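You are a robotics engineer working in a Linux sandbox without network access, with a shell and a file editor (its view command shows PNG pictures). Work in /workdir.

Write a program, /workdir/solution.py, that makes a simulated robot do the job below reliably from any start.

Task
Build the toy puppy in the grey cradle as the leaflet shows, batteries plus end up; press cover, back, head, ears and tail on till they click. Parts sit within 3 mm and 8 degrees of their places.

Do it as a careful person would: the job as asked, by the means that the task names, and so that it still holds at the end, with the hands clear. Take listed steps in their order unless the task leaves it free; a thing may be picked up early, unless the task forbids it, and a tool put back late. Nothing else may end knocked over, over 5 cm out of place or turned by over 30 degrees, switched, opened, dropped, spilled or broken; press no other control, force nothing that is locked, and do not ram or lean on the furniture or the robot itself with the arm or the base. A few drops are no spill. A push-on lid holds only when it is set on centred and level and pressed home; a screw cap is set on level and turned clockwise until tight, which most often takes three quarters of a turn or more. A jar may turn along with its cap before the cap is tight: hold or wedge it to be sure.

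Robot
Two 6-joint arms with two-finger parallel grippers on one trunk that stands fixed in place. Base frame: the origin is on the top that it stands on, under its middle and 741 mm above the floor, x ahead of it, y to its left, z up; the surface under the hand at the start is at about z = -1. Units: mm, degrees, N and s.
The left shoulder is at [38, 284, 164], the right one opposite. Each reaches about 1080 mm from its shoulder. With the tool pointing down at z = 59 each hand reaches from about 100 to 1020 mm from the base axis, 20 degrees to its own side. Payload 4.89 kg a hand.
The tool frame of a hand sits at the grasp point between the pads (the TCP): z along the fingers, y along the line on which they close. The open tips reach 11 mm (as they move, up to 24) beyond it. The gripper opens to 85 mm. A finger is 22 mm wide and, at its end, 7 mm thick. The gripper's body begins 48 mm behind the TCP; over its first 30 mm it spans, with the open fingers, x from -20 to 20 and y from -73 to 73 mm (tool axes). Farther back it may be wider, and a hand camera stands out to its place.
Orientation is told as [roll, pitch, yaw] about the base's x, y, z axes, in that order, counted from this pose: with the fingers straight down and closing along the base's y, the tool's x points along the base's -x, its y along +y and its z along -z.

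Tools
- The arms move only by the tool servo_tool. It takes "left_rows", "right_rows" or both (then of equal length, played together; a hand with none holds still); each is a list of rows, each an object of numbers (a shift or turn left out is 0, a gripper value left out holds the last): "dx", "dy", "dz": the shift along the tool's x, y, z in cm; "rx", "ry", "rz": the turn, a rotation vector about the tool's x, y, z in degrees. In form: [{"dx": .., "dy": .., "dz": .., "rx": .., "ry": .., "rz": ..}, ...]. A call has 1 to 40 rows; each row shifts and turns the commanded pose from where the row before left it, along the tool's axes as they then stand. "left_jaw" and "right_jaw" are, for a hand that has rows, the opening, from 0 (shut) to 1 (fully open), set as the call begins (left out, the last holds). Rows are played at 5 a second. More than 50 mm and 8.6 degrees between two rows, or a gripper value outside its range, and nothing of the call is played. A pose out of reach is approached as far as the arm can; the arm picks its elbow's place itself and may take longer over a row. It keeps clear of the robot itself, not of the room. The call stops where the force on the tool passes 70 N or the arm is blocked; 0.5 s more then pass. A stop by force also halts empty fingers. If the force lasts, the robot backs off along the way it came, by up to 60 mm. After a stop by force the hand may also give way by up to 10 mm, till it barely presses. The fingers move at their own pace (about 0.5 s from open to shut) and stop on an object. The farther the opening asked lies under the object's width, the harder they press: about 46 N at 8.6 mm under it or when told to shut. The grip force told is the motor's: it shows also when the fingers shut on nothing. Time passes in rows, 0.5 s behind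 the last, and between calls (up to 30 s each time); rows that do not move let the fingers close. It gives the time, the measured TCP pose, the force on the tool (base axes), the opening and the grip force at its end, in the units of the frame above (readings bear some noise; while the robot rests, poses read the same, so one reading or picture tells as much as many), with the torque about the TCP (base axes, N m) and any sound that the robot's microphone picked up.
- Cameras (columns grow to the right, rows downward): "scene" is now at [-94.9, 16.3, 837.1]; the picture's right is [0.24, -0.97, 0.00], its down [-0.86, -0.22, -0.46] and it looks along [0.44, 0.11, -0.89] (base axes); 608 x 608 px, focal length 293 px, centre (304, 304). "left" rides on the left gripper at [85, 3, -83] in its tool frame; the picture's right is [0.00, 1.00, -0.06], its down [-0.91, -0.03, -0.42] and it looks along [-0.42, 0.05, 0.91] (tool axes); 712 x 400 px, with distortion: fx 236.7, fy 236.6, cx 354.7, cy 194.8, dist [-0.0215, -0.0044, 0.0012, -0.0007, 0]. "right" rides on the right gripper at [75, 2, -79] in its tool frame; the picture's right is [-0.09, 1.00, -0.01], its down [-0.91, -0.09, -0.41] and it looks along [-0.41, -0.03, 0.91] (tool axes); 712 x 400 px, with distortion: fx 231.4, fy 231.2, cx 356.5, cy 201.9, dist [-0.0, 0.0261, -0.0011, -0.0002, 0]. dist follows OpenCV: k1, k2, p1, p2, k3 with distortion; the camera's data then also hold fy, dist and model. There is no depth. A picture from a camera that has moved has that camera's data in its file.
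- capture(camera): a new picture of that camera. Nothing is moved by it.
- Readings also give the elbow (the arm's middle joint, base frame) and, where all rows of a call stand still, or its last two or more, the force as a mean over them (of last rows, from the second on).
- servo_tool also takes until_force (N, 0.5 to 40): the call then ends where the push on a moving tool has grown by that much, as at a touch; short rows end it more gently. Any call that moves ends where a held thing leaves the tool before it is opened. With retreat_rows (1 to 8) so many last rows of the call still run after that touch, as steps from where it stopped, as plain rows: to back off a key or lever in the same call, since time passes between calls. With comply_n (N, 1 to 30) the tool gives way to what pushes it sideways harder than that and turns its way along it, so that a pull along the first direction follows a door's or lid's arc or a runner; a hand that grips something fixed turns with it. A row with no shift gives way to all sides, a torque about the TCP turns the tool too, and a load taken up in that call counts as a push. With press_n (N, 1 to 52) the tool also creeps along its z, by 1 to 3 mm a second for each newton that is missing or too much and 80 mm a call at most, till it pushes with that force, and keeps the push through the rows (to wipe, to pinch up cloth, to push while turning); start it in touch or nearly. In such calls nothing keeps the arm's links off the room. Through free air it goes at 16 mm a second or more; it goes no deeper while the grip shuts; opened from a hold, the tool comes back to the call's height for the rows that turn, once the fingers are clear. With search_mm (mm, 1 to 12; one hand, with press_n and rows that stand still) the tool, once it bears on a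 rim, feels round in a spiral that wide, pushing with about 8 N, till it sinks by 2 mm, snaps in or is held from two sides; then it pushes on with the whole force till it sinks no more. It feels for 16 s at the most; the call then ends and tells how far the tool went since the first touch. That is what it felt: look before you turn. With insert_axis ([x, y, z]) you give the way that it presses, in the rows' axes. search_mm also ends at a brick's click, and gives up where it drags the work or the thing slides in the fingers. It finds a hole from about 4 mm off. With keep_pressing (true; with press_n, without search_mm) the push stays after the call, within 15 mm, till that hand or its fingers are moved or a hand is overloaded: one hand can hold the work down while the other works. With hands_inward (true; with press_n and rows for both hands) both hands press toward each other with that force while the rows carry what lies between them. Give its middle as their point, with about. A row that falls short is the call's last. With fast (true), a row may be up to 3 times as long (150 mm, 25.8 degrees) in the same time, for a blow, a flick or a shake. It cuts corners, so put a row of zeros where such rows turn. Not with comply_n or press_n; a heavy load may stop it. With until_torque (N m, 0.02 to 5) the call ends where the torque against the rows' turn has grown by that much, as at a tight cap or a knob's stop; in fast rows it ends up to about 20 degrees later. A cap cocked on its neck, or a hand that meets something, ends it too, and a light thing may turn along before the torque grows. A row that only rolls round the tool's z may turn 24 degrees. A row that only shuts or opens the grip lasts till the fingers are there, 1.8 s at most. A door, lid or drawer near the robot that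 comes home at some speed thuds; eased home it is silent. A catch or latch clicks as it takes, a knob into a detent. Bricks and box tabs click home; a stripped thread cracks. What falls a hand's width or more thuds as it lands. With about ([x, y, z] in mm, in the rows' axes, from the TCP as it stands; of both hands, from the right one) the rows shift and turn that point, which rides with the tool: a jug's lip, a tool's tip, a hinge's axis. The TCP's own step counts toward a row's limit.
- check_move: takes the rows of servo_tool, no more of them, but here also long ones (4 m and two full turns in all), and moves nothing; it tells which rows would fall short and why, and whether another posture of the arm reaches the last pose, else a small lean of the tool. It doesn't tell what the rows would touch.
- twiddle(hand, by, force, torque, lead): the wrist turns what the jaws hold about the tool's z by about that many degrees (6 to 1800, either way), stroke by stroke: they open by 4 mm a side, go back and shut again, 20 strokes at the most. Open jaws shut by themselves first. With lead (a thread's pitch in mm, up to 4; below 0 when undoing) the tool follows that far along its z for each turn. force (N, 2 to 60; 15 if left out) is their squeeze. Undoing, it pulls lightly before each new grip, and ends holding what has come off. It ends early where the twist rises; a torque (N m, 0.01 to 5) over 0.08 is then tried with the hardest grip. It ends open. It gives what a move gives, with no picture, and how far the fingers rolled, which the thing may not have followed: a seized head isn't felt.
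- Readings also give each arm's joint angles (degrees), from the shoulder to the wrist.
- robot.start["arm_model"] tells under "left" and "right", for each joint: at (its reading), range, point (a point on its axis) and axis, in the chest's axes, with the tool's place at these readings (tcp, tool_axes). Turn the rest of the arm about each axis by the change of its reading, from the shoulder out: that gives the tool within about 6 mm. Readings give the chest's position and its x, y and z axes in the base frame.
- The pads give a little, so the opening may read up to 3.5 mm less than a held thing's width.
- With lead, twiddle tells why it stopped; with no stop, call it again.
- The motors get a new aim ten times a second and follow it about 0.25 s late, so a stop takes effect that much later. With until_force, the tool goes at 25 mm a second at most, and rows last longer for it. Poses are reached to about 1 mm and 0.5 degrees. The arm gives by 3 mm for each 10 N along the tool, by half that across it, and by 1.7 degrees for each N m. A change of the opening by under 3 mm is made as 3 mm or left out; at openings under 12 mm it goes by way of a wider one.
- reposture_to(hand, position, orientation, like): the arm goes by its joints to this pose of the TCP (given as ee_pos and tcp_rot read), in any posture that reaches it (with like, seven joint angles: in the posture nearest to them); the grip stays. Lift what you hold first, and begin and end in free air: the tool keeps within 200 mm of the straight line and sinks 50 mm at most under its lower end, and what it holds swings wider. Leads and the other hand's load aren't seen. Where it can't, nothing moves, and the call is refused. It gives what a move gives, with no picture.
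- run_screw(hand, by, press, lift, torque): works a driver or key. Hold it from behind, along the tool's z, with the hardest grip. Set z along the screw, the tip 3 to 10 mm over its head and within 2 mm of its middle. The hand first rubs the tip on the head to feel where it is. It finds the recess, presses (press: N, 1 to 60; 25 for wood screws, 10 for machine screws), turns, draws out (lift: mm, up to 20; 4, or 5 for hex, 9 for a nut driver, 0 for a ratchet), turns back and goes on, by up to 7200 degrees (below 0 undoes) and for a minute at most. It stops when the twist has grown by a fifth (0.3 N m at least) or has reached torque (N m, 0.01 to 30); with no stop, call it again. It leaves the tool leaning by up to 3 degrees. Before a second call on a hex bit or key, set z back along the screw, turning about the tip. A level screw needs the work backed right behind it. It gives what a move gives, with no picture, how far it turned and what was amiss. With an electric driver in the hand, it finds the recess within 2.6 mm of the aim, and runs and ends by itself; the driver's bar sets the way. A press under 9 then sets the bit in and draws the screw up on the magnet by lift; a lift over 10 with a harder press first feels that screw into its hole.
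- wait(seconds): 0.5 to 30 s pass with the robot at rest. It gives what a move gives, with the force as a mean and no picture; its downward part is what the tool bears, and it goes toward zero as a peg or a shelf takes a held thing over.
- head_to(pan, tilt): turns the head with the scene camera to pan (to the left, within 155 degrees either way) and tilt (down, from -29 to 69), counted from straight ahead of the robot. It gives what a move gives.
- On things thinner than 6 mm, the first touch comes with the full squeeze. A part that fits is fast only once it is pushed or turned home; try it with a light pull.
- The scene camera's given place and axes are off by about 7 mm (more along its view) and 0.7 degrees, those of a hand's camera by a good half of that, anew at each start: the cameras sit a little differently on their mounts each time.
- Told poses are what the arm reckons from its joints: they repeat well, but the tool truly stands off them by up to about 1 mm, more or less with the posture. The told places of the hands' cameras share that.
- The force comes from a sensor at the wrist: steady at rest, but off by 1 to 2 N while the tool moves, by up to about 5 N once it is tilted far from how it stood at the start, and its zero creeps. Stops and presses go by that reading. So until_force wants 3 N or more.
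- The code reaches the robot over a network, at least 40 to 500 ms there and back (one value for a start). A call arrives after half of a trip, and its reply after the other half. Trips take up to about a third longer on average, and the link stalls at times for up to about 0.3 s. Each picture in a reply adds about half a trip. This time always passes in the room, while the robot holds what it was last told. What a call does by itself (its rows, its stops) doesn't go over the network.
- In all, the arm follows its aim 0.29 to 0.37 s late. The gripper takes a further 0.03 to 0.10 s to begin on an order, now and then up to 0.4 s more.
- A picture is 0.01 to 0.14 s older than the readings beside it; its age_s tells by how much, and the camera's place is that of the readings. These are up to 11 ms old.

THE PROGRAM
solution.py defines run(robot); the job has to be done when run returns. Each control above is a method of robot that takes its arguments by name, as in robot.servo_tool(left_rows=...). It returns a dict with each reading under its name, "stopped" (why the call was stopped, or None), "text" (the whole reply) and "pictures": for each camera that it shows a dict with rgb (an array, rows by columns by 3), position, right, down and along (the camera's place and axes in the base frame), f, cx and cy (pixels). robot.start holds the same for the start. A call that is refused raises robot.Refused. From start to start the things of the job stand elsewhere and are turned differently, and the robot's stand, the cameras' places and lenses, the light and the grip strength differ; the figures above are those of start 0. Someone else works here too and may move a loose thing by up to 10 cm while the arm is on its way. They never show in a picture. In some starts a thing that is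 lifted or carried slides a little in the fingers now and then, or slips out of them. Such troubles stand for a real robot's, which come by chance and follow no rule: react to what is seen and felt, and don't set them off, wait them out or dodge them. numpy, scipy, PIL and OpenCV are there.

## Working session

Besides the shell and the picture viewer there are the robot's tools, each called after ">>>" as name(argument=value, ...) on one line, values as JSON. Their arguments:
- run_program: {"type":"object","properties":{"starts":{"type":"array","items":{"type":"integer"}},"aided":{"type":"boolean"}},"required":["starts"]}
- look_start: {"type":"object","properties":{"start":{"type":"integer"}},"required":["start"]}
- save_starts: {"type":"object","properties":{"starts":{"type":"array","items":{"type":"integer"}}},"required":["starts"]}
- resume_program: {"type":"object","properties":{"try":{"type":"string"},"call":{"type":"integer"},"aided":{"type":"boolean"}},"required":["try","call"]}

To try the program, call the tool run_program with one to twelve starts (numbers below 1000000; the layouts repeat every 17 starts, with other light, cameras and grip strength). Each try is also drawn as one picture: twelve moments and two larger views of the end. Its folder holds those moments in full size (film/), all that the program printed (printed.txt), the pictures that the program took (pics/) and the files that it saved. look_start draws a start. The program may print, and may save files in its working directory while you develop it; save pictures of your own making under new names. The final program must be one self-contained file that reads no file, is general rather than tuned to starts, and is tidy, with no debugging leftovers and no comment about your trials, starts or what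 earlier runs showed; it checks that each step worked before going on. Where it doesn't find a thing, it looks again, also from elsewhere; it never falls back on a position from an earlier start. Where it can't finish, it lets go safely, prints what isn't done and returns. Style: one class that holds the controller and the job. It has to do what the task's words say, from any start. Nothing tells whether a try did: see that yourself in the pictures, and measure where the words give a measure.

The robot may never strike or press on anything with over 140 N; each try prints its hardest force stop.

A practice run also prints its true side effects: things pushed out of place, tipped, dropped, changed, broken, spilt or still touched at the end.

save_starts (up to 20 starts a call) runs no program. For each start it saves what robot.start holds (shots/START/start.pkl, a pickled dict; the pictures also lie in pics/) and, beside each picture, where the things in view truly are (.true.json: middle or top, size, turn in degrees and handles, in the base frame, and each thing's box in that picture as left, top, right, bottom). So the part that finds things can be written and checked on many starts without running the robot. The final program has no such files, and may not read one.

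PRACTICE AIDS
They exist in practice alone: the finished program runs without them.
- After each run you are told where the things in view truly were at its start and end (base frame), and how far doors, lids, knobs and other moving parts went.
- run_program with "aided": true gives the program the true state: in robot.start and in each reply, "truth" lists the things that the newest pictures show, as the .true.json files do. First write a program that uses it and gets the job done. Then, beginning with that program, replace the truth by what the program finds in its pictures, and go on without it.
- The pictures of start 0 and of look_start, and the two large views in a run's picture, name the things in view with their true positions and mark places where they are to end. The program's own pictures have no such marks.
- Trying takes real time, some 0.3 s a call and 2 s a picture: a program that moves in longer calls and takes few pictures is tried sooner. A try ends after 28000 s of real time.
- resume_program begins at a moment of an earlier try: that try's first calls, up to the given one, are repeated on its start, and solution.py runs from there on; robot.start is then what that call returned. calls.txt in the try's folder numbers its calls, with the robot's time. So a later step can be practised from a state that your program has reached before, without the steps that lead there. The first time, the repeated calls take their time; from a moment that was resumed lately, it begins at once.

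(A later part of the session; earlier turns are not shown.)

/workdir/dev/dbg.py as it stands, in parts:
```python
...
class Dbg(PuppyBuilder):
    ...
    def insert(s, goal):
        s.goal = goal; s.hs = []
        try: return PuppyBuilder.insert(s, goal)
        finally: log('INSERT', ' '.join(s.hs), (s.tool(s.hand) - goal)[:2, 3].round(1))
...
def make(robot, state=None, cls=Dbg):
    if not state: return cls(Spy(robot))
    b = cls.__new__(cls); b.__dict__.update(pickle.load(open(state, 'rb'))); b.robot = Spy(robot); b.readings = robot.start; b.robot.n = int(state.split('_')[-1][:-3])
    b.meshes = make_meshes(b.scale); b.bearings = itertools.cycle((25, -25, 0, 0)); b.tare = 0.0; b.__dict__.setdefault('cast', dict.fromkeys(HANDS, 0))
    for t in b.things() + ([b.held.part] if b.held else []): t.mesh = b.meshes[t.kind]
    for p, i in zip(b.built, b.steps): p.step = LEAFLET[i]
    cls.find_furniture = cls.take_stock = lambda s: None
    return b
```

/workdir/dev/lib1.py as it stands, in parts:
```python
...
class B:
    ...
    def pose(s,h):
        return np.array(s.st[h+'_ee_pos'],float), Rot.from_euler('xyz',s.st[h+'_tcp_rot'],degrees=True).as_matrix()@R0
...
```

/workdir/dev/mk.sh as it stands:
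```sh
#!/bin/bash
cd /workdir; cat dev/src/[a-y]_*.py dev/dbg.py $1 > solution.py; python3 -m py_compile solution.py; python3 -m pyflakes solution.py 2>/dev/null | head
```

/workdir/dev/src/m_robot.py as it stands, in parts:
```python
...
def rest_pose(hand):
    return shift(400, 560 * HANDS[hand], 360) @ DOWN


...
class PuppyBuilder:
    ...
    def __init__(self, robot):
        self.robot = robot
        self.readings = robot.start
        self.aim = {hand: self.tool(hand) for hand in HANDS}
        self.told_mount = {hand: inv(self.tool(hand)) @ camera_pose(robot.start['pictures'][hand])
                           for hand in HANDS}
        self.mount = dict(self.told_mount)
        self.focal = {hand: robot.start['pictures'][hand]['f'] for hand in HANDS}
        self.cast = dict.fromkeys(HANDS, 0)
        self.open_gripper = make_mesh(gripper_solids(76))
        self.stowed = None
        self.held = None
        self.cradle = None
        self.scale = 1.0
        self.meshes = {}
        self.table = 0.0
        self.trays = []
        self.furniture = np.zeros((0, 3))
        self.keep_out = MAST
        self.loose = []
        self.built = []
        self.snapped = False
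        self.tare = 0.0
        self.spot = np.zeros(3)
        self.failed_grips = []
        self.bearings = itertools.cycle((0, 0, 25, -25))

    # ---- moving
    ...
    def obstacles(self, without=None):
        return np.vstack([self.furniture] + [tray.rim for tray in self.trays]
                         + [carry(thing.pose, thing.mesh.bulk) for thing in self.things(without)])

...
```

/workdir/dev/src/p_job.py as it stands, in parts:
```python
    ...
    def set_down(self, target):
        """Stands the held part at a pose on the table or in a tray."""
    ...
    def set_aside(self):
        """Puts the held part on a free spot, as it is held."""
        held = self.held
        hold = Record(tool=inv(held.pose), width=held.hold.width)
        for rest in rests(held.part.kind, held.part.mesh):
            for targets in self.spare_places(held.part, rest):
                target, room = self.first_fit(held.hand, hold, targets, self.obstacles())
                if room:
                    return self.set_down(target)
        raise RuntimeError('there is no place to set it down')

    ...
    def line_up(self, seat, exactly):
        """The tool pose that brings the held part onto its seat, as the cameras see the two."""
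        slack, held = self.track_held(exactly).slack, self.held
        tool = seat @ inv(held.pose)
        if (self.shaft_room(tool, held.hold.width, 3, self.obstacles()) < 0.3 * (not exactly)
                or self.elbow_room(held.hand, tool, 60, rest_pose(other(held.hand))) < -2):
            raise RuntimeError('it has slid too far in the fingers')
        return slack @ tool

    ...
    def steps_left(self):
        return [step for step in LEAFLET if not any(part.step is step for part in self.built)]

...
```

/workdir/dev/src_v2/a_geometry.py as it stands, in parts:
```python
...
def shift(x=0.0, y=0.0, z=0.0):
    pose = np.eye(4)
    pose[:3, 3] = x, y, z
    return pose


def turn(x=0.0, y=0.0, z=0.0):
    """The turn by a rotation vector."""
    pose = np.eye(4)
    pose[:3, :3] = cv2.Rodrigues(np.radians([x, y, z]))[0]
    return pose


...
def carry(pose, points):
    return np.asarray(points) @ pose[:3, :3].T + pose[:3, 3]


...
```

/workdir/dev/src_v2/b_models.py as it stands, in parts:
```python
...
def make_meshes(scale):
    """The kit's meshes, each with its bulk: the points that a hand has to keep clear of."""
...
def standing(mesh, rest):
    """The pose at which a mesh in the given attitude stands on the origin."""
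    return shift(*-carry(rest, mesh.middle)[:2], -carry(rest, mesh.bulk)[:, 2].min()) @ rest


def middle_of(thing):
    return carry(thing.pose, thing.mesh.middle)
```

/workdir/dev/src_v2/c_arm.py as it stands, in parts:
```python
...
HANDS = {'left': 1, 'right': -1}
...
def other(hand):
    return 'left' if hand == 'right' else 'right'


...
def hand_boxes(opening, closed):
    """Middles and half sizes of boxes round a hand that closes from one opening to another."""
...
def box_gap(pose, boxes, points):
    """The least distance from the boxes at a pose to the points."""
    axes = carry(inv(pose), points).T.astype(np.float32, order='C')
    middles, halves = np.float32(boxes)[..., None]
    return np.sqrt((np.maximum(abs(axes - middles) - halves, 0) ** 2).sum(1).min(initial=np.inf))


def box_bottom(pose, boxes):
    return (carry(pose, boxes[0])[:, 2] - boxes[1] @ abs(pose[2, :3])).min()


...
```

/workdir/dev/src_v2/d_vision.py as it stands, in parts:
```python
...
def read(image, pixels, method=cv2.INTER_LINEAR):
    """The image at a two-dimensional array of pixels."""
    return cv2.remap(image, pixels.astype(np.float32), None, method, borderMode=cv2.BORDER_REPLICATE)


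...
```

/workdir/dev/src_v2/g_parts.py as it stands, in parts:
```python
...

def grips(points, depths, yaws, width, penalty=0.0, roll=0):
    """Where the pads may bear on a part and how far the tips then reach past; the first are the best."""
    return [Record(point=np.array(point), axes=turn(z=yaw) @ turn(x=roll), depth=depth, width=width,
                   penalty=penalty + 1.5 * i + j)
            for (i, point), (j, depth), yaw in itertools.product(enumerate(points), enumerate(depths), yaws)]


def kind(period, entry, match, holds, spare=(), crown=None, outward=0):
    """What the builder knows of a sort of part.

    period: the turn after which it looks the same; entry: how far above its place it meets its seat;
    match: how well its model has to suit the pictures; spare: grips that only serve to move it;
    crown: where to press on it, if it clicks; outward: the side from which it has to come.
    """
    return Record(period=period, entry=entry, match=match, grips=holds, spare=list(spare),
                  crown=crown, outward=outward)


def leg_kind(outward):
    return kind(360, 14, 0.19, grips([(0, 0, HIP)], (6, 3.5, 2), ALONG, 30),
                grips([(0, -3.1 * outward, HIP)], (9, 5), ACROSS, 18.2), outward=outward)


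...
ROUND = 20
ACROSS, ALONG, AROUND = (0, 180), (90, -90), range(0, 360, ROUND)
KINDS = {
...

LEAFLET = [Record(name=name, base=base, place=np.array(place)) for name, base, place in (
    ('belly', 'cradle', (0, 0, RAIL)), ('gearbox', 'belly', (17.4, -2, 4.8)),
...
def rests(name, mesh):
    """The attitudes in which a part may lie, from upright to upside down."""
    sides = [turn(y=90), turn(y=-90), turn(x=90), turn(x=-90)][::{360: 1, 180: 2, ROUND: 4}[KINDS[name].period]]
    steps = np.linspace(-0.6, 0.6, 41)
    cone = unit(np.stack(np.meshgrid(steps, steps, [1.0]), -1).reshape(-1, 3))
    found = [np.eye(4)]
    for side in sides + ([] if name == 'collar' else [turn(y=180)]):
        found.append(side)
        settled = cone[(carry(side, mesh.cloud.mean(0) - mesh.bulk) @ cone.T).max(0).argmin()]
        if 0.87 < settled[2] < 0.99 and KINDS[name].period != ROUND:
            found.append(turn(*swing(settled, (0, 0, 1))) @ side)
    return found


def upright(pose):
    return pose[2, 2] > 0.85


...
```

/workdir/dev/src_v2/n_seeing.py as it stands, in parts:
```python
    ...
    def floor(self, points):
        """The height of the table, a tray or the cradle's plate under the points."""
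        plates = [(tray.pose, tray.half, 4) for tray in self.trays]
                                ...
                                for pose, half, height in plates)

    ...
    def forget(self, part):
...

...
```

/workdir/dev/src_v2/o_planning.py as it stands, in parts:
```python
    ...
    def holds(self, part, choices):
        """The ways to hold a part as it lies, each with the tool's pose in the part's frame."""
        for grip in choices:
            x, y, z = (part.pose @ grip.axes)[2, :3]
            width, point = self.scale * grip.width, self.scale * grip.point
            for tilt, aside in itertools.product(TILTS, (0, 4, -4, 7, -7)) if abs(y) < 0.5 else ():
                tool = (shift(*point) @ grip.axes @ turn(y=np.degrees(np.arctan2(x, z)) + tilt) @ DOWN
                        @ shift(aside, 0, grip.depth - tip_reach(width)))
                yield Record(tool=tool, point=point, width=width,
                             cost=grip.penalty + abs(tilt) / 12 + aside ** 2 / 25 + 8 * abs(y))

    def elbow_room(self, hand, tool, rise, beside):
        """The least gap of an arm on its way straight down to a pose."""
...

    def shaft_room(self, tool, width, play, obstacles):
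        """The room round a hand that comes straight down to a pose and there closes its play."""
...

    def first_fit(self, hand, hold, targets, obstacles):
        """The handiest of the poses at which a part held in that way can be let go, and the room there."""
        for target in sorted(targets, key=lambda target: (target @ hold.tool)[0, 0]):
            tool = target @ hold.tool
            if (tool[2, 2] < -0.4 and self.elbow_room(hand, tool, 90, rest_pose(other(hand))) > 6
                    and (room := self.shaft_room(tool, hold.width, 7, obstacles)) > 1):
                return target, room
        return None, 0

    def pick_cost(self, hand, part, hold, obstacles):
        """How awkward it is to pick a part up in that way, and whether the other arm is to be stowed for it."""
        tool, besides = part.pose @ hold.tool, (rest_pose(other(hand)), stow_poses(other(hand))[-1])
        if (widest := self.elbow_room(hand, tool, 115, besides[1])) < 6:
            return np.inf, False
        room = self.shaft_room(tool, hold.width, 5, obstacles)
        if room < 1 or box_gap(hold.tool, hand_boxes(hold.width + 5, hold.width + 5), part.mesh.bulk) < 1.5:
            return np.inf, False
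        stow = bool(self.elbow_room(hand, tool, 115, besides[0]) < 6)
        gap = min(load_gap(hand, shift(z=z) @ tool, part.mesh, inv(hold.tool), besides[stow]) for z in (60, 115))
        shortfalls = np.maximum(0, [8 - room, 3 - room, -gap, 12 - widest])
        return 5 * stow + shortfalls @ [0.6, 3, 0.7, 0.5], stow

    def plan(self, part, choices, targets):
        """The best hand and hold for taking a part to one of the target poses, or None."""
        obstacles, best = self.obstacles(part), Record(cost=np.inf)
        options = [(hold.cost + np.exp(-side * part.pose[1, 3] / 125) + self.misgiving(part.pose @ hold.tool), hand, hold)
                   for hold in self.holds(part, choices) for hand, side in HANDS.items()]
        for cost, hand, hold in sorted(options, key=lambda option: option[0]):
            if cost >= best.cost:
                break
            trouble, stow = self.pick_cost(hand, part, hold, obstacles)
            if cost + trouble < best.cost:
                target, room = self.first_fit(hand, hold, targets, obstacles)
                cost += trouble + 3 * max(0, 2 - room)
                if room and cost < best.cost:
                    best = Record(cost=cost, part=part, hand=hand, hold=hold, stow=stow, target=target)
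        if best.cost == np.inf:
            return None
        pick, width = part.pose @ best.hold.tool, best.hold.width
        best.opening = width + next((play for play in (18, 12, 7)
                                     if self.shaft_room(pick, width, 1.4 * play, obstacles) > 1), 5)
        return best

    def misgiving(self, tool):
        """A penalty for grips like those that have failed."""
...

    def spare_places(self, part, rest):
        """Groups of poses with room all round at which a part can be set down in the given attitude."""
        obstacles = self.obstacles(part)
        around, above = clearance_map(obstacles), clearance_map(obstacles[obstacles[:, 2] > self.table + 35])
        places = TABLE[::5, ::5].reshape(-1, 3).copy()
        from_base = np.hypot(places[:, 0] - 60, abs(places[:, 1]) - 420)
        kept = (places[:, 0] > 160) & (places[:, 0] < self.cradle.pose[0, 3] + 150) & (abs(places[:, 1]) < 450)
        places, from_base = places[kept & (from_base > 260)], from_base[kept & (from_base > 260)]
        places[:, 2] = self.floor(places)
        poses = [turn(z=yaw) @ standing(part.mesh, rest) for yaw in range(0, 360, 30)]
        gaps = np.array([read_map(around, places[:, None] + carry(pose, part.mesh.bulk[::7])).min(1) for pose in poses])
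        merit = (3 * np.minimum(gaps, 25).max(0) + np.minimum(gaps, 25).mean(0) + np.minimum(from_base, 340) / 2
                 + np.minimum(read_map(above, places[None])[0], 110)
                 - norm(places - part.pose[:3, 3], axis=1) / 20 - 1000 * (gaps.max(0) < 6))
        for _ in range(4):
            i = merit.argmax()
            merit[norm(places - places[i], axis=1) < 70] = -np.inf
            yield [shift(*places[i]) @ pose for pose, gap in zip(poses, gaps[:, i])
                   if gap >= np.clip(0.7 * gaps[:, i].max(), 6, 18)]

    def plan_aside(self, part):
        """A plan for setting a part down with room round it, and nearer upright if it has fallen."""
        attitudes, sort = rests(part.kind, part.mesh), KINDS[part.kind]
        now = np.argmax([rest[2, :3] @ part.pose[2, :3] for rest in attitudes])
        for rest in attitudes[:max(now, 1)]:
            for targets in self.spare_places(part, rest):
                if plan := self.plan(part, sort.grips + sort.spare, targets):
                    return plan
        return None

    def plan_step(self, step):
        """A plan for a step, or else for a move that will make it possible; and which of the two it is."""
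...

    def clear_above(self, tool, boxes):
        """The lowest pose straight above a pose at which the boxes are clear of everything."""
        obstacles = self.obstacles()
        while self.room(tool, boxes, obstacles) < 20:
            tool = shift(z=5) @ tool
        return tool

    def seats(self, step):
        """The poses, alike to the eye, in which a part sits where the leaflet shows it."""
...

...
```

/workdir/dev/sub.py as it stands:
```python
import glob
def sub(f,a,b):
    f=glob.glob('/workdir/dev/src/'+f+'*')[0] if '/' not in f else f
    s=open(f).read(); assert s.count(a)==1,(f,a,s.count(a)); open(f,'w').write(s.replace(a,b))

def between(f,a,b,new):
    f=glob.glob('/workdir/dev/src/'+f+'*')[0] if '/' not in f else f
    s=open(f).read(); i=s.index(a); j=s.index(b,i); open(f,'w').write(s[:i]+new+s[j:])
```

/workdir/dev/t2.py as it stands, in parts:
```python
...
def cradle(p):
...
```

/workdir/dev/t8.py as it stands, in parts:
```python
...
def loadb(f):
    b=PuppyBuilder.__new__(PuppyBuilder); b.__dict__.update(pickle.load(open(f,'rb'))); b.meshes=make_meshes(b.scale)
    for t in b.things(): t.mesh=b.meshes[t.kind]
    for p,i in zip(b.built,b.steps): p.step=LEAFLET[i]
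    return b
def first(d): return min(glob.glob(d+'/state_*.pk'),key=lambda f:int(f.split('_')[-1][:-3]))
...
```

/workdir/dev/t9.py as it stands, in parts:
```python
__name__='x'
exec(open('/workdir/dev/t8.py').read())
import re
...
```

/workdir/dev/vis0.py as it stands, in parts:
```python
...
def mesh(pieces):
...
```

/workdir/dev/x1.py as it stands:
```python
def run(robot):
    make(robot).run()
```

```bash
cd /workdir && python3 - <<'E'
import sys; sys.path.insert(0,'dev')
from sub import *
sub('p_','(self.shaft_room(tool, held.hold.width, 3, self.obstacles()) < 0.3 * (not exactly)','(self.shaft_room(shift(z=2) @ tool, held.hold.width, 3, self.obstacles()) < 0.3')
E
cat > dev/t11.py <<'E'
__name__='x'; exec(open('/workdir/dev/t8.py').read())
# Monte Carlo: parts dropped between tray and cradle in each rest
rng=np.random.default_rng(int(sys.argv[1])); N=int(sys.argv[2]); runs=sorted(glob.glob('runs/020_*')+glob.glob('runs/017_*'))
def stable(m,rest):
    from scipy.spatial import Delaunay
    P=carry(rest,m.bulk); F=P[P[:,2]<P[:,2].min()+1.2,:2]
    try: return Delaunay(F+rng.normal(0,.3,F.shape)).find_simplex(carry(rest,m.cloud.mean(0))[:2])>=0
    except Exception: return False
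for name in sys.argv[3:]:
  name=name.replace('_',' '); m0=make_meshes(1)[name]
  for ri,rest in enumerate(rests(name,m0)):
    if not stable(m0,rest): continue
    out=[]; t0=time.time()
    for n in range(N):
        b=loadb(first(rng.choice(runs))); b.aim={h:rest_pose(h) for h in HANDS}
        for step in b.steps_left():
            ps=[p for p in b.loose if p.kind==step.name]; p=ps[0] if ps else Record(kind=step.name,mesh=b.meshes[step.name],pose=b.trays[0].pose); b.forget(p)
            if step.name==name: break
            p.pose=b.seats(step)[0]; p.step=step; b.built.append(p)
        O=KDTree(b.obstacles()[:,:2]); home=p.pose[:3,3]
        while True:
            c=home+rng.uniform(0,1)*(b.cradle.pose[:3,3]-home)+rng.normal(0,40,3); c[2]=b.floor(c)
            p.pose=shift(*c)@turn(z=rng.uniform(0,360))@standing(p.mesh,rest)
            if O.query(carry(p.pose,p.mesh.bulk)[:,:2])[0].min()>3: break
        b.loose.append(p); s=''
        for i in range(7):
            try: pl,direct=b.plan_step(step)
            except RuntimeError: s+='NONE'; break
            if direct and pl.part is not p: b.forget(pl.part); continue
            if direct: s+='.'; break
            pl.part.pose=pl.target; s+=str(np.argmax([r[2,:3]@pl.target[2,:3] for r in rests(name,m0)])) if pl.part is p else 'n'
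        else: s+='LOOP'
        out.append(s)
    print(name,ri,rest[2,:3].round(1)+0,' '.join(out),'%.0fs'%(time.time()-t0),flush=True)
E
(timeout 560 python3 dev/t11.py 1 6 belly back gearbox head > /tmp/m1.txt 2>&1 &) ; timeout 560 python3 dev/t11.py 1 6 battery cover left_leg tail collar ear > /tmp/m2.txt 2>&1; sleep 5; cat /tmp/m1.txt /tmp/m2.txt
```

```text
belly 0 [0. 0. 1.] . . . . . . 8s
belly 1 [-1.  0.  0.] nNONE 0. NONE 0. nnNONE 0. 84s
belly 2 [1. 0. 0.] nnNONE 0. 0. 0. 0. nNONE 117s
belly 3 [0. 1. 0.] 0. n0. n0. nnNONE 0. nnNONE 99s
battery 0 [0. 0. 1.] . . . . . . 7s
```

```bash
cd /workdir && python3 - <<'E'
import sys; sys.path.insert(0,'dev')
from sub import *
between('g_','def grips(','def kind(','''def grips(points, depths, ways, width, penalty=0.0):
    """Where the pads may bear on a part and how far the tips then reach past; the first are the best."""
    return [Record(point=np.array(point), axes=axes, depth=depth, width=width, penalty=penalty + 1.5 * min(i, 2) + j)
            for (i, point), (j, depth), axes in itertools.product(enumerate(points), enumerate(depths), ways)]


''')
between('g_','ACROSS, ALONG, AROUND =','LEAFLET =','''ACROSS, ALONG, AROUND = ([turn(z=yaw) for yaw in yaws] for yaws in ((0, 180), (90, -90), range(0, 360, ROUND)))
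TOP_TO_FOOT = turn(x=90), turn(x=-90)
KINDS = {
    'belly': kind(360, 14, 0.22,
                  grips([(-5, 0, 25), (-28, 0, 23), (28, 0, 23)], (8, 4), ACROSS, 58)
                  + grips([(0, 0, 33)], (9, 5), ALONG, 45, 12),
                  grips([(66, 0, 20), (-66, 0, 20)], (6, 2), ACROSS, 58, 3)
                  + grips([(x, y, 15) for x in (0, 66) for y in (24, -24)], (12, 7), TOP_TO_FOOT, 29.9)),
    'gearbox': kind(360, 37, 0.2,
                    grips([(0, 2.2, 58)], (14, 8), ACROSS, 39.9),
                    grips([(x, 2.2, z) for z in (55, 20) for x in (25, -25)], (10,), ACROSS, 39.9, 2)
                    + grips([(x, 2.2, 37.5) for x in (0, 25, -25)], (6, 0), TOP_TO_FOOT, 75)),
    'battery': kind(ROUND, 34, 0.2,
                    grips([(0, 0, 45)], (8, 5, 2), AROUND, 14.2),
                    grips([(0, 0, 25), (0, 0, 10)], (8, 5, 2), ACROSS, 14.2)),
    'cover': kind(180, 16, 0.33,
                  grips([(0, 0, 13)], (9, 5, 2), ACROSS, 40) + grips([(0, 0, 13)], (9, 5, 2), ALONG, 23),
                  grips([(x, 0, z) for z in (13, 6) for x in (5, -5)], (5, 2), ACROSS, 40)
                  + grips([(0, y, z) for z in (13, 6) for y in (12, -12)], (5, 2), ALONG, 23), (0, 0, 19)),
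    'left leg': leg_kind(1),
    'right leg': leg_kind(-1),
    'back': kind(360, 7, 0.26,
                 grips([(0, 0, 38), (-20, 0, 38), (20, 0, 38)], (14, 7), ACROSS, 58),
                 grips([(55, 0, 74)], (8, 4), ALONG, 14, 5) + grips([(62, 0, 34), (-62, 0, 34)], (8,), ACROSS, 58, 3)
                 + grips([(x, y, 31) for x in (0, 25, -30) for y in (14, -14)], (10,), TOP_TO_FOOT, 62), (0, 0, 62)),
    'tail': kind(360, 8, 0.3,
                 grips([(0, 0, 9)], (6, 3), ACROSS, 18.4) + grips([(-0.5, 0, 15)], (4,), ACROSS, 17, 6),
                 grips([(0, 0, 9), (0, 0, 17)], (6, 3), AROUND, 17.5, 1), (-13, 0, 47)),
    'collar': kind(ROUND, 22, 0.19,
                   grips([(0, 0, 7)], (5, 2.5, 1), AROUND, 34)),
    'head': kind(360, 12, 0.23,
                 grips([(0, 0, 23)], (10, 5), ACROSS, 54),
                 grips([(-3, 0, 25.9)], (5, -4), TOP_TO_FOOT, 51.8, 3), (3, 0, 52)),
    'ear': kind(180, 7, 0.23,
                grips([(0, 0, 9)], (6, 3), ALONG, 13) + grips([(0, 0, 15)], (3.5,), ALONG, 12.3, 5)
                + grips([(0, 0, 9)], (6, 3, 1.5), ACROSS, 20.8, 6),
                grips([(0, 0, 14), (0, 0, 18)], (4, 2), ACROSS, 19.5, 5), (0, 0, 30))}

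''')
sub('o_','''        options = [(hold.cost + np.exp(-side * part.pose[1, 3] / 125) + self.misgiving(part.pose @ hold.tool), hand, hold)
                   for hold in self.holds(part, choices) for hand, side in HANDS.items()]
''','''        holds = [hold for hold in self.holds(part, choices)
                 if all(self.off_floor(pose @ hold.tool, hold.width) for pose in [part.pose, *targets[:1]])]
        options = [(hold.cost + np.exp(-side * part.pose[1, 3] / 125), hand, hold)
                   for hold in holds for hand, side in HANDS.items()]
''')
sub('o_','''                yield Record(tool=tool, point=point, width=width,
                             cost=grip.penalty + abs(tilt) / 12 + aside ** 2 / 25 + 8 * abs(y))
''','''                cost = grip.penalty + abs(tilt) / 12 + aside ** 2 / 25 + 8 * abs(y)
                yield Record(tool=tool, point=point, width=width, cost=cost + self.misgiving(part.pose @ tool))

    def off_floor(self, tool, width):
        """Whether a hand points downward and stays above the floor."""
        return tool[2, 2] < -0.4 and box_bottom(tool, hand_boxes(width, width)) > self.floor(tool[:3, 3]) + 0.5
''')
sub('o_','''            if (tool[2, 2] < -0.4 and self.elbow_room(hand, tool, 90''','''            if (self.elbow_room(hand, tool, 90''')
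sub('o_','def spare_places(self, part, rest):','def spare_places(self, part, rest, shunned=()):')
sub('o_','''        for _ in range(4):
            i = merit.argmax()''','''        for thing in shunned:
            merit -= 500 * (norm(places - middle_of(thing), axis=1) < 100 + thing.mesh.half[0])
        for _ in range(4):
            i = merit.argmax()''')
between('o_','    def plan_aside(','    def clear_above(','''    def plan_aside(self, part, rest, shunned=()):
        """A plan for setting a part down in the given attitude with room all round it, or None."""
        sort = KINDS[part.kind]
        return self.plan(part, sort.grips + sort.spare, list(self.spare_places(part, rest, shunned)))

    def preparations(self, part):
        """Moves that may make a part fit to be gripped: to right it, to move it, to turn it over, to move others."""
        attitudes = rests(part.kind, part.mesh)
        now = np.argmax([rest[2, :3] @ part.pose[2, :3] for rest in attitudes])
        moves = [(part, attitudes[now], [part]), *[(part, rest) for rest in attitudes[1:now]]]
        if self.moved_last == (part.kind, now):
            moves.append(moves.pop(0))
        self.moved_last = part.kind, now
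        near = KDTree(carry(part.pose, part.mesh.cloud))
        gaps = [near.query(carry(thing.pose, thing.mesh.cloud))[0].min() for thing in self.loose]
        return ([(part, attitudes[0])] if now else []) + moves + [
            (self.loose[i], np.eye(4), [part]) for i in np.argsort(gaps)[1:] if gaps[i] < 70]

    def plan_step(self, step):
        """A plan for a step, or else for a move that will make it possible; and which of the two it is."""
        parts = [part for part in self.loose if part.kind == step.name]
        plans = [self.plan(part, KINDS[step.name].grips, [self.seats(step)]) for part in parts if upright(part.pose)]
        if any(plans):
            return min(filter(None, plans), key=lambda plan: plan.cost), True
        for move in itertools.chain.from_iterable(map(self.preparations, parts)):
            if plan := self.plan_aside(*move):
                return plan, False
        self.spot = middle_of(parts[0])
        self.forget(parts[0])
        raise RuntimeError('there is no way to grip it')

''')
between('o_','    def first_fit(','    def pick_cost(','''    def first_fit(self, hand, hold, targets, obstacles):
        """Among groups of poses, the handiest at which a part held in that way can be let go, and the room there."""
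        for group in targets:
            for target in sorted(group, key=lambda target: (target @ hold.tool)[0, 0]):
                tool = target @ hold.tool
                if (self.off_floor(tool, hold.width) and self.elbow_room(hand, tool, 90, rest_pose(other(hand))) > 6
                        and (room := self.shaft_room(tool, hold.width, 7, obstacles)) > 1):
                    return target, room
        return None, 0

''')
sub('o_','*targets[:1]])]','*targets[0][:1]])]')
sub('p_','''            for targets in self.spare_places(held.part, rest):
                target, room = self.first_fit(held.hand, hold, targets, self.obstacles())
                if room:
                    return self.set_down(target)
''','''            target, room = self.first_fit(held.hand, hold, self.spare_places(held.part, rest), self.obstacles())
            if room:
                return self.set_down(target)
''')
sub('m_','        self.failed_grips = []\n','        self.failed_grips = []\n        self.moved_last = None\n')
sub('/workdir/dev/t8.py','b.meshes=make_meshes(b.scale)\n','b.meshes=make_meshes(b.scale); b.moved_last=None\n')
sub('/workdir/dev/dbg.py','b.tare = 0.0;',"b.tare = 0.0; b.__dict__.setdefault('moved_last', None);")
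E
(timeout 560 python3 dev/t11.py 1 6 belly back gearbox head > /tmp/m1.txt 2>&1 &) ; timeout 560 python3 dev/t11.py 1 6 battery cover left_leg tail collar ear > /tmp/m2.txt 2>&1; while pgrep -f t11.py >/dev/null; do sleep 2; done; cat /tmp/m1.txt /tmp/m2.txt
```

```text
belly 0 [0. 0. 1.] . . . . . . 9s
belly 1 [-1.  0.  0.] 10. 0. 10. 0. 10. 0. 10s
belly 2 [1. 0. 0.] 20. 0. 0. 0. 0. 20. 7s
belly 3 [0. 1. 0.] 0. 30. 30. 310. 0. 30. 8s
belly 4 [ 0. -1.  0.] 410. 410. 40. 40. 410. 410. 14s
belly 5 [ 0.  0. -1.] 510. 510. 510. 510. 510. 510. 27s
belly 6 [ 0.  -0.2 -1. ] 610. 610. n20. 610. 610. 610. 29s
back 0 [0. 0. 1.] . . . . . . 1s
back 1 [-1.  0.  0.] 0. 0. 0. 0. 0. 0. 4s
back 2 [1. 0. 0.] 0. 0. 0. 0. 0. 0. 4s
back 3 [0. 1. 0.] 0. 0. 0. 0. 0. 310. 7s
back 4 [ 0. -1.  0.] 0. 0. 410. 0. 0. 0. 7s
gearbox 0 [0. 0. 1.] . . . . . . 1s
gearbox 2 [1. 0. 0.] 0. 0. 0. 0. 0. 0. 4s
gearbox 3 [0. 1. 0.] 3320. 310. 310. n10. 310. 310. 23s
gearbox 4 [ 0. -1.  0.] 410. 410. 4410. 4420. 4420. 4410. 24s
head 0 [0. 0. 1.] . . . NONE . . 2s
head 2 [1. 0. 0.] 2220. 0. 220. 2222222LOOP 0. 20. 7s
head 3 [0. 1. 0.] 310. 310. 310. 3110. 310. 3322222LOOP 7s
head 4 [-0.4  0.9  0.1] 4110. 433110. 410. 410. 410. 4111111LOOP 6s
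head 5 [ 0. -1.  0.] 551110. 510. 51110. 510. 520. 510. 6s
head 6 [-0.4 -0.9  0.1] 6110. 610. 610. 610. 610. 610. 4s
head 8 [-0.3  0.  -0.9] 8110. 8110. 810. 8110. 810. 810. 5s
battery 0 [0. 0. 1.] . . . . . . 13s
battery 1 [-1.  0.  0.] 111111LOOP 10. 10. 0. 111111LOOP 110. 28s
battery 2 [ 0.  0. -1.] 222222LOOP 210. 222222LOOP 2110. 22210. 222222LOOP 28s
cover 0 [0. 0. 1.] . . . . . . 6s
cover 1 [-1.  0.  0.] 10. 10. 0. 1111111LOOP 1111111LOOP 0. 15s
cover 2 [0. 1. 0.] 0. 2222222LOOP 220. 0. 20. 0. 8s
cover 3 [ 0.  0. -1.] 310. 3320. 320. 310. 3110. 3310. 18s
left leg 0 [0. 0. 1.] . . . . . . 14s
left leg 3 [0. 1. 0.] 0. 0. 0. n33333LOOP 0. nNONE 16s
left leg 5 [ 0.  0. -1.] 520. 520. n40. 5330. 511111LOOP 544444LOOP 32s
tail 0 [0. 0. 1.] . . . . . . 2s
tail 4 [ 0.2  1.  -0.1] 40. 4330. 43330. NONE 40. 43330. 13s
tail 6 [ 0.2 -1.  -0.1] 6555555LOOP 650. 0. 60. 60. 0. 10s
collar 0 [0. 0. 1.] . . . . . . 16s
collar 1 [-1.  0.  0.] 0. 1111111LOOP 1111111LOOP 1110. 0. 0. 15s
ear 0 [0. 0. 1.] . . . . . . 8s
ear 1 [-1.  0.  0.] 10. 0. 0. 0. NONE 111111LOOP 12s
ear 2 [0. 1. 0.] 220. 0. 0. 20. 0. 20. 6s
ear 3 [ 0.  0. -1.] 310. 310. 310. 3110. 310. 3110. 9s
```

```bash
cd /workdir && python3 - <<'E'
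import sys; sys.path.insert(0,'dev')
from sub import *
between('o_','    def plan_aside(','    def plan_step(','''    def turning_holds(self, part, attitudes):
        """The holds by which a part can be turned from the way it lies into one of the attitudes."""
        sort, middle = KINDS[part.kind], middle_of(part)
        poses = [shift(*middle[:2], self.floor(middle)) @ standing(part.mesh, rest) for rest in attitudes]
        return [hold for hold in self.holds(part, sort.grips + sort.spare)
                if any(self.off_floor(pose @ hold.tool, hold.width) for pose in poses) and fits_round(hold, part)]

    def plan_aside(self, part, rest, onward=(), shunned=()):
        """A plan for setting a part down in an attitude, such that it can be turned on into an onward one."""
        sort, targets = KINDS[part.kind], list(self.spare_places(part, rest, shunned))
        if onward and targets[0]:
            moved, obstacles = Record(kind=part.kind, mesh=part.mesh, pose=targets[0][0]), self.obstacles(part)
            holds = self.turning_holds(moved, onward[:1]) or self.turning_holds(moved, onward)
            targets = [[moved.pose for moved.pose in group
                        if any(self.pick_cost(hand, moved, hold, obstacles)[0] < 12 for hold in holds for hand in HANDS)]
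                       for group in targets]
        targets = list(filter(None, targets))
        return self.plan(part, sort.grips + sort.spare, targets) if targets else None

    def preparations(self, part):
        """Moves that may make a part fit to be gripped: to right it, move it, turn it over or move others."""
        attitudes = rests(part.kind, part.mesh)
        now = np.argmax([rest[2, :3] @ part.pose[2, :3] for rest in attitudes])
        moves = [(part, attitudes[i], attitudes[:min(i, 1)]) for i in range(now)]
        moves.insert(1 if self.turning_holds(part, attitudes[:1]) else now, (part, attitudes[now], attitudes[:now], [part]))
        near = KDTree(carry(part.pose, part.mesh.cloud))
        gaps = [near.query(carry(thing.pose, thing.mesh.cloud))[0].min() for thing in self.loose]
        return moves + [(self.loose[i], np.eye(4), (), [part]) for i in np.argsort(gaps)[1:] if gaps[i] < 70]

''')
sub('m_','        self.moved_last = None\n','')
sub('o_','''        holds = [hold for hold in self.holds(part, choices)
                 if all(self.off_floor(pose @ hold.tool, hold.width) for pose in [part.pose, *targets[0][:1]])]
''','''        holds = [hold for hold in self.holds(part, choices) if self.off_floor(targets[0][0] @ hold.tool, hold.width)]
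''')
sub('o_','''                cost = grip.penalty + abs(tilt) / 12 + aside ** 2 / 25 + 8 * abs(y)
                yield Record(tool=tool, point=point, width=width, cost=cost + self.misgiving(part.pose @ tool))
''','''                if self.off_floor(part.pose @ tool, width):
                    cost = grip.penalty + abs(tilt) / 12 + aside ** 2 / 25 + 8 * abs(y)
                    yield Record(tool=tool, point=point, width=width, cost=cost + self.misgiving(part.pose @ tool))
''')
sub('o_','if room < 1 or box_gap(hold.tool, hand_boxes(hold.width + 5, hold.width + 5), part.mesh.bulk) < 1.5:','if room < 1 or not fits_round(hold, part):')
sub('g_','def upright(pose):','''def fits_round(hold, part):
    """Whether the slightly opened hand stays clear of the part that it is to hold."""
    return box_gap(hold.tool, hand_boxes(hold.width + 5, hold.width + 5), part.mesh.bulk) > 1.5


def upright(pose):''')
E
(timeout 560 python3 dev/t11.py 1 6 belly back gearbox head > /tmp/m1.txt 2>&1 &) ; timeout 560 python3 dev/t11.py 1 6 battery cover left_leg tail collar ear > /tmp/m2.txt 2>&1; while pgrep -f t11.py >/dev/null; do sleep 2; done; cat /tmp/m1.txt /tmp/m2.txt
```

```text
belly 0 [0. 0. 1.] . . . . . . 9s
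belly 1 [-1.  0.  0.] 10. 0. 10. 0. 10. 0. 21s
belly 2 [1. 0. 0.] 20. 0. 0. 0. 0. 20. 15s
belly 3 [0. 1. 0.] 0. 30. 30. 330. 0. 30. 16s
belly 4 [ 0. -1.  0.] 40. 440. 40. 40. 40. 440. 24s
belly 5 [ 0.  0. -1.] 510. 20. 20. 10. 10. 10. 57s
belly 6 [ 0.  -0.2 -1. ] 10. 20. n20. 10. 610. 20. 74s
back 0 [0. 0. 1.] . . . . . . 1s
back 1 [-1.  0.  0.] 0. 0. 0. 0. 0. 0. 5s
back 2 [1. 0. 0.] 0. 0. 0. 0. 0. 0. 5s
back 3 [0. 1. 0.] 0. 0. 0. 0. 0. 30. 8s
back 4 [ 0. -1.  0.] 0. 0. 40. 0. 0. 0. 7s
gearbox 0 [0. 0. 1.] . . . . . . 1s
gearbox 2 [1. 0. 0.] 0. 0. 0. 0. 0. 0. 5s
gearbox 3 [0. 1. 0.] 320. 10. 10. n10. 10. 10. 76s
gearbox 4 [ 0. -1.  0.] 20. 10. 10. 10. 10. 420. 60s
head 0 [0. 0. 1.] . . . NONE . . 2s
head 2 [1. 0. 0.] 20. 0. 20. 20. 0. 20. 11s
head 3 [0. 1. 0.] 10. 10. 10. 10. 10. 10. 15s
head 4 [-0.4  0.9  0.1] 10. 10. 10. 10. 10. 10. 17s
head 5 [ 0. -1.  0.] 20. 10. 10. 10. 10. 10. 20s
head 6 [-0.4 -0.9  0.1] 10. 10. 10. 10. 10. 10. 13s
head 8 [-0.3  0.  -0.9] 10. 10. 810. 10. 10. 10. 22s
battery 0 [0. 0. 1.] . . . . . . 12s
battery 1 [-1.  0.  0.] 10. 10. 10. 0. 10. 10. 31s
battery 2 [ 0.  0. -1.] 210. 210. 10. 210. 210. 10. 50s
cover 0 [0. 0. 1.] . . . . . . 6s
cover 1 [-1.  0.  0.] 10. 10. 0. 10. 10. 0. 21s
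cover 2 [0. 1. 0.] 0. 20. 20. 0. 20. 0. 18s
cover 3 [ 0.  0. -1.] 310. 320. 10. 20. 10. 320. 69s
left leg 0 [0. 0. 1.] . . . . . . 14s
left leg 3 [0. 1. 0.] 0. 0. 0. n30. 0. nNONE 47s
left leg 5 [ 0.  0. -1.] 10. 20. n40. 30. 510. 20. 101s
tail 0 [0. 0. 1.] . . . . . . 2s
tail 4 [ 0.2  1.  -0.1] 40. 30. 30. NONE 40. 30. 28s
tail 6 [ 0.2 -1.  -0.1] 50. 50. 0. 60. 60. 0. 14s
collar 0 [0. 0. 1.] . . . . . . 18s
collar 1 [-1.  0.  0.] 0. 10. 10. 10. 0. 0. 22s
ear 0 [0. 0. 1.] . . . . . . 8s
ear 1 [-1.  0.  0.] 10. 0. 0. 0. NONE 10. 13s
ear 2 [0. 1. 0.] 20. 0. 0. 20. 0. 20. 7s
ear 3 [ 0.  0. -1.] 10. 10. 310. 10. 10. 10. 17s
```

```bash
cd /workdir && python3 - <<'E'
import sys; sys.path.insert(0,'dev')
from sub import *
sub('g_','[turn(y=90), turn(y=-90), turn(x=90)','[turn(y=-90), turn(y=90), turn(x=90)')
sub('g_','''        found.append(side)
        settled''','''        settled''')
sub('g_','''@ side)
    return found''','''@ side)
        found.append(side)
    return found''')
E
python3 dev/t8.py runs/020_start{0,1,4,6,12} ; bash dev/mk.sh dev/x1.py
```

```text
start0 bel:l-38/w56/15  17
start1 col:r0/w37/5 ear:r12/w14/5  26
start4 bel:r-38/w57/12 lef:r0/w30/17S rig:r0/w30/18S  23
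start6 bel:r25/w46/25  17
start12 bel:l-12/w42/14 lef:r0/w28/4 lef:r12/w28/5 tai:r-12/w17/5 ear:l0/w12/20S ear:l-25/w12/25S  22
```

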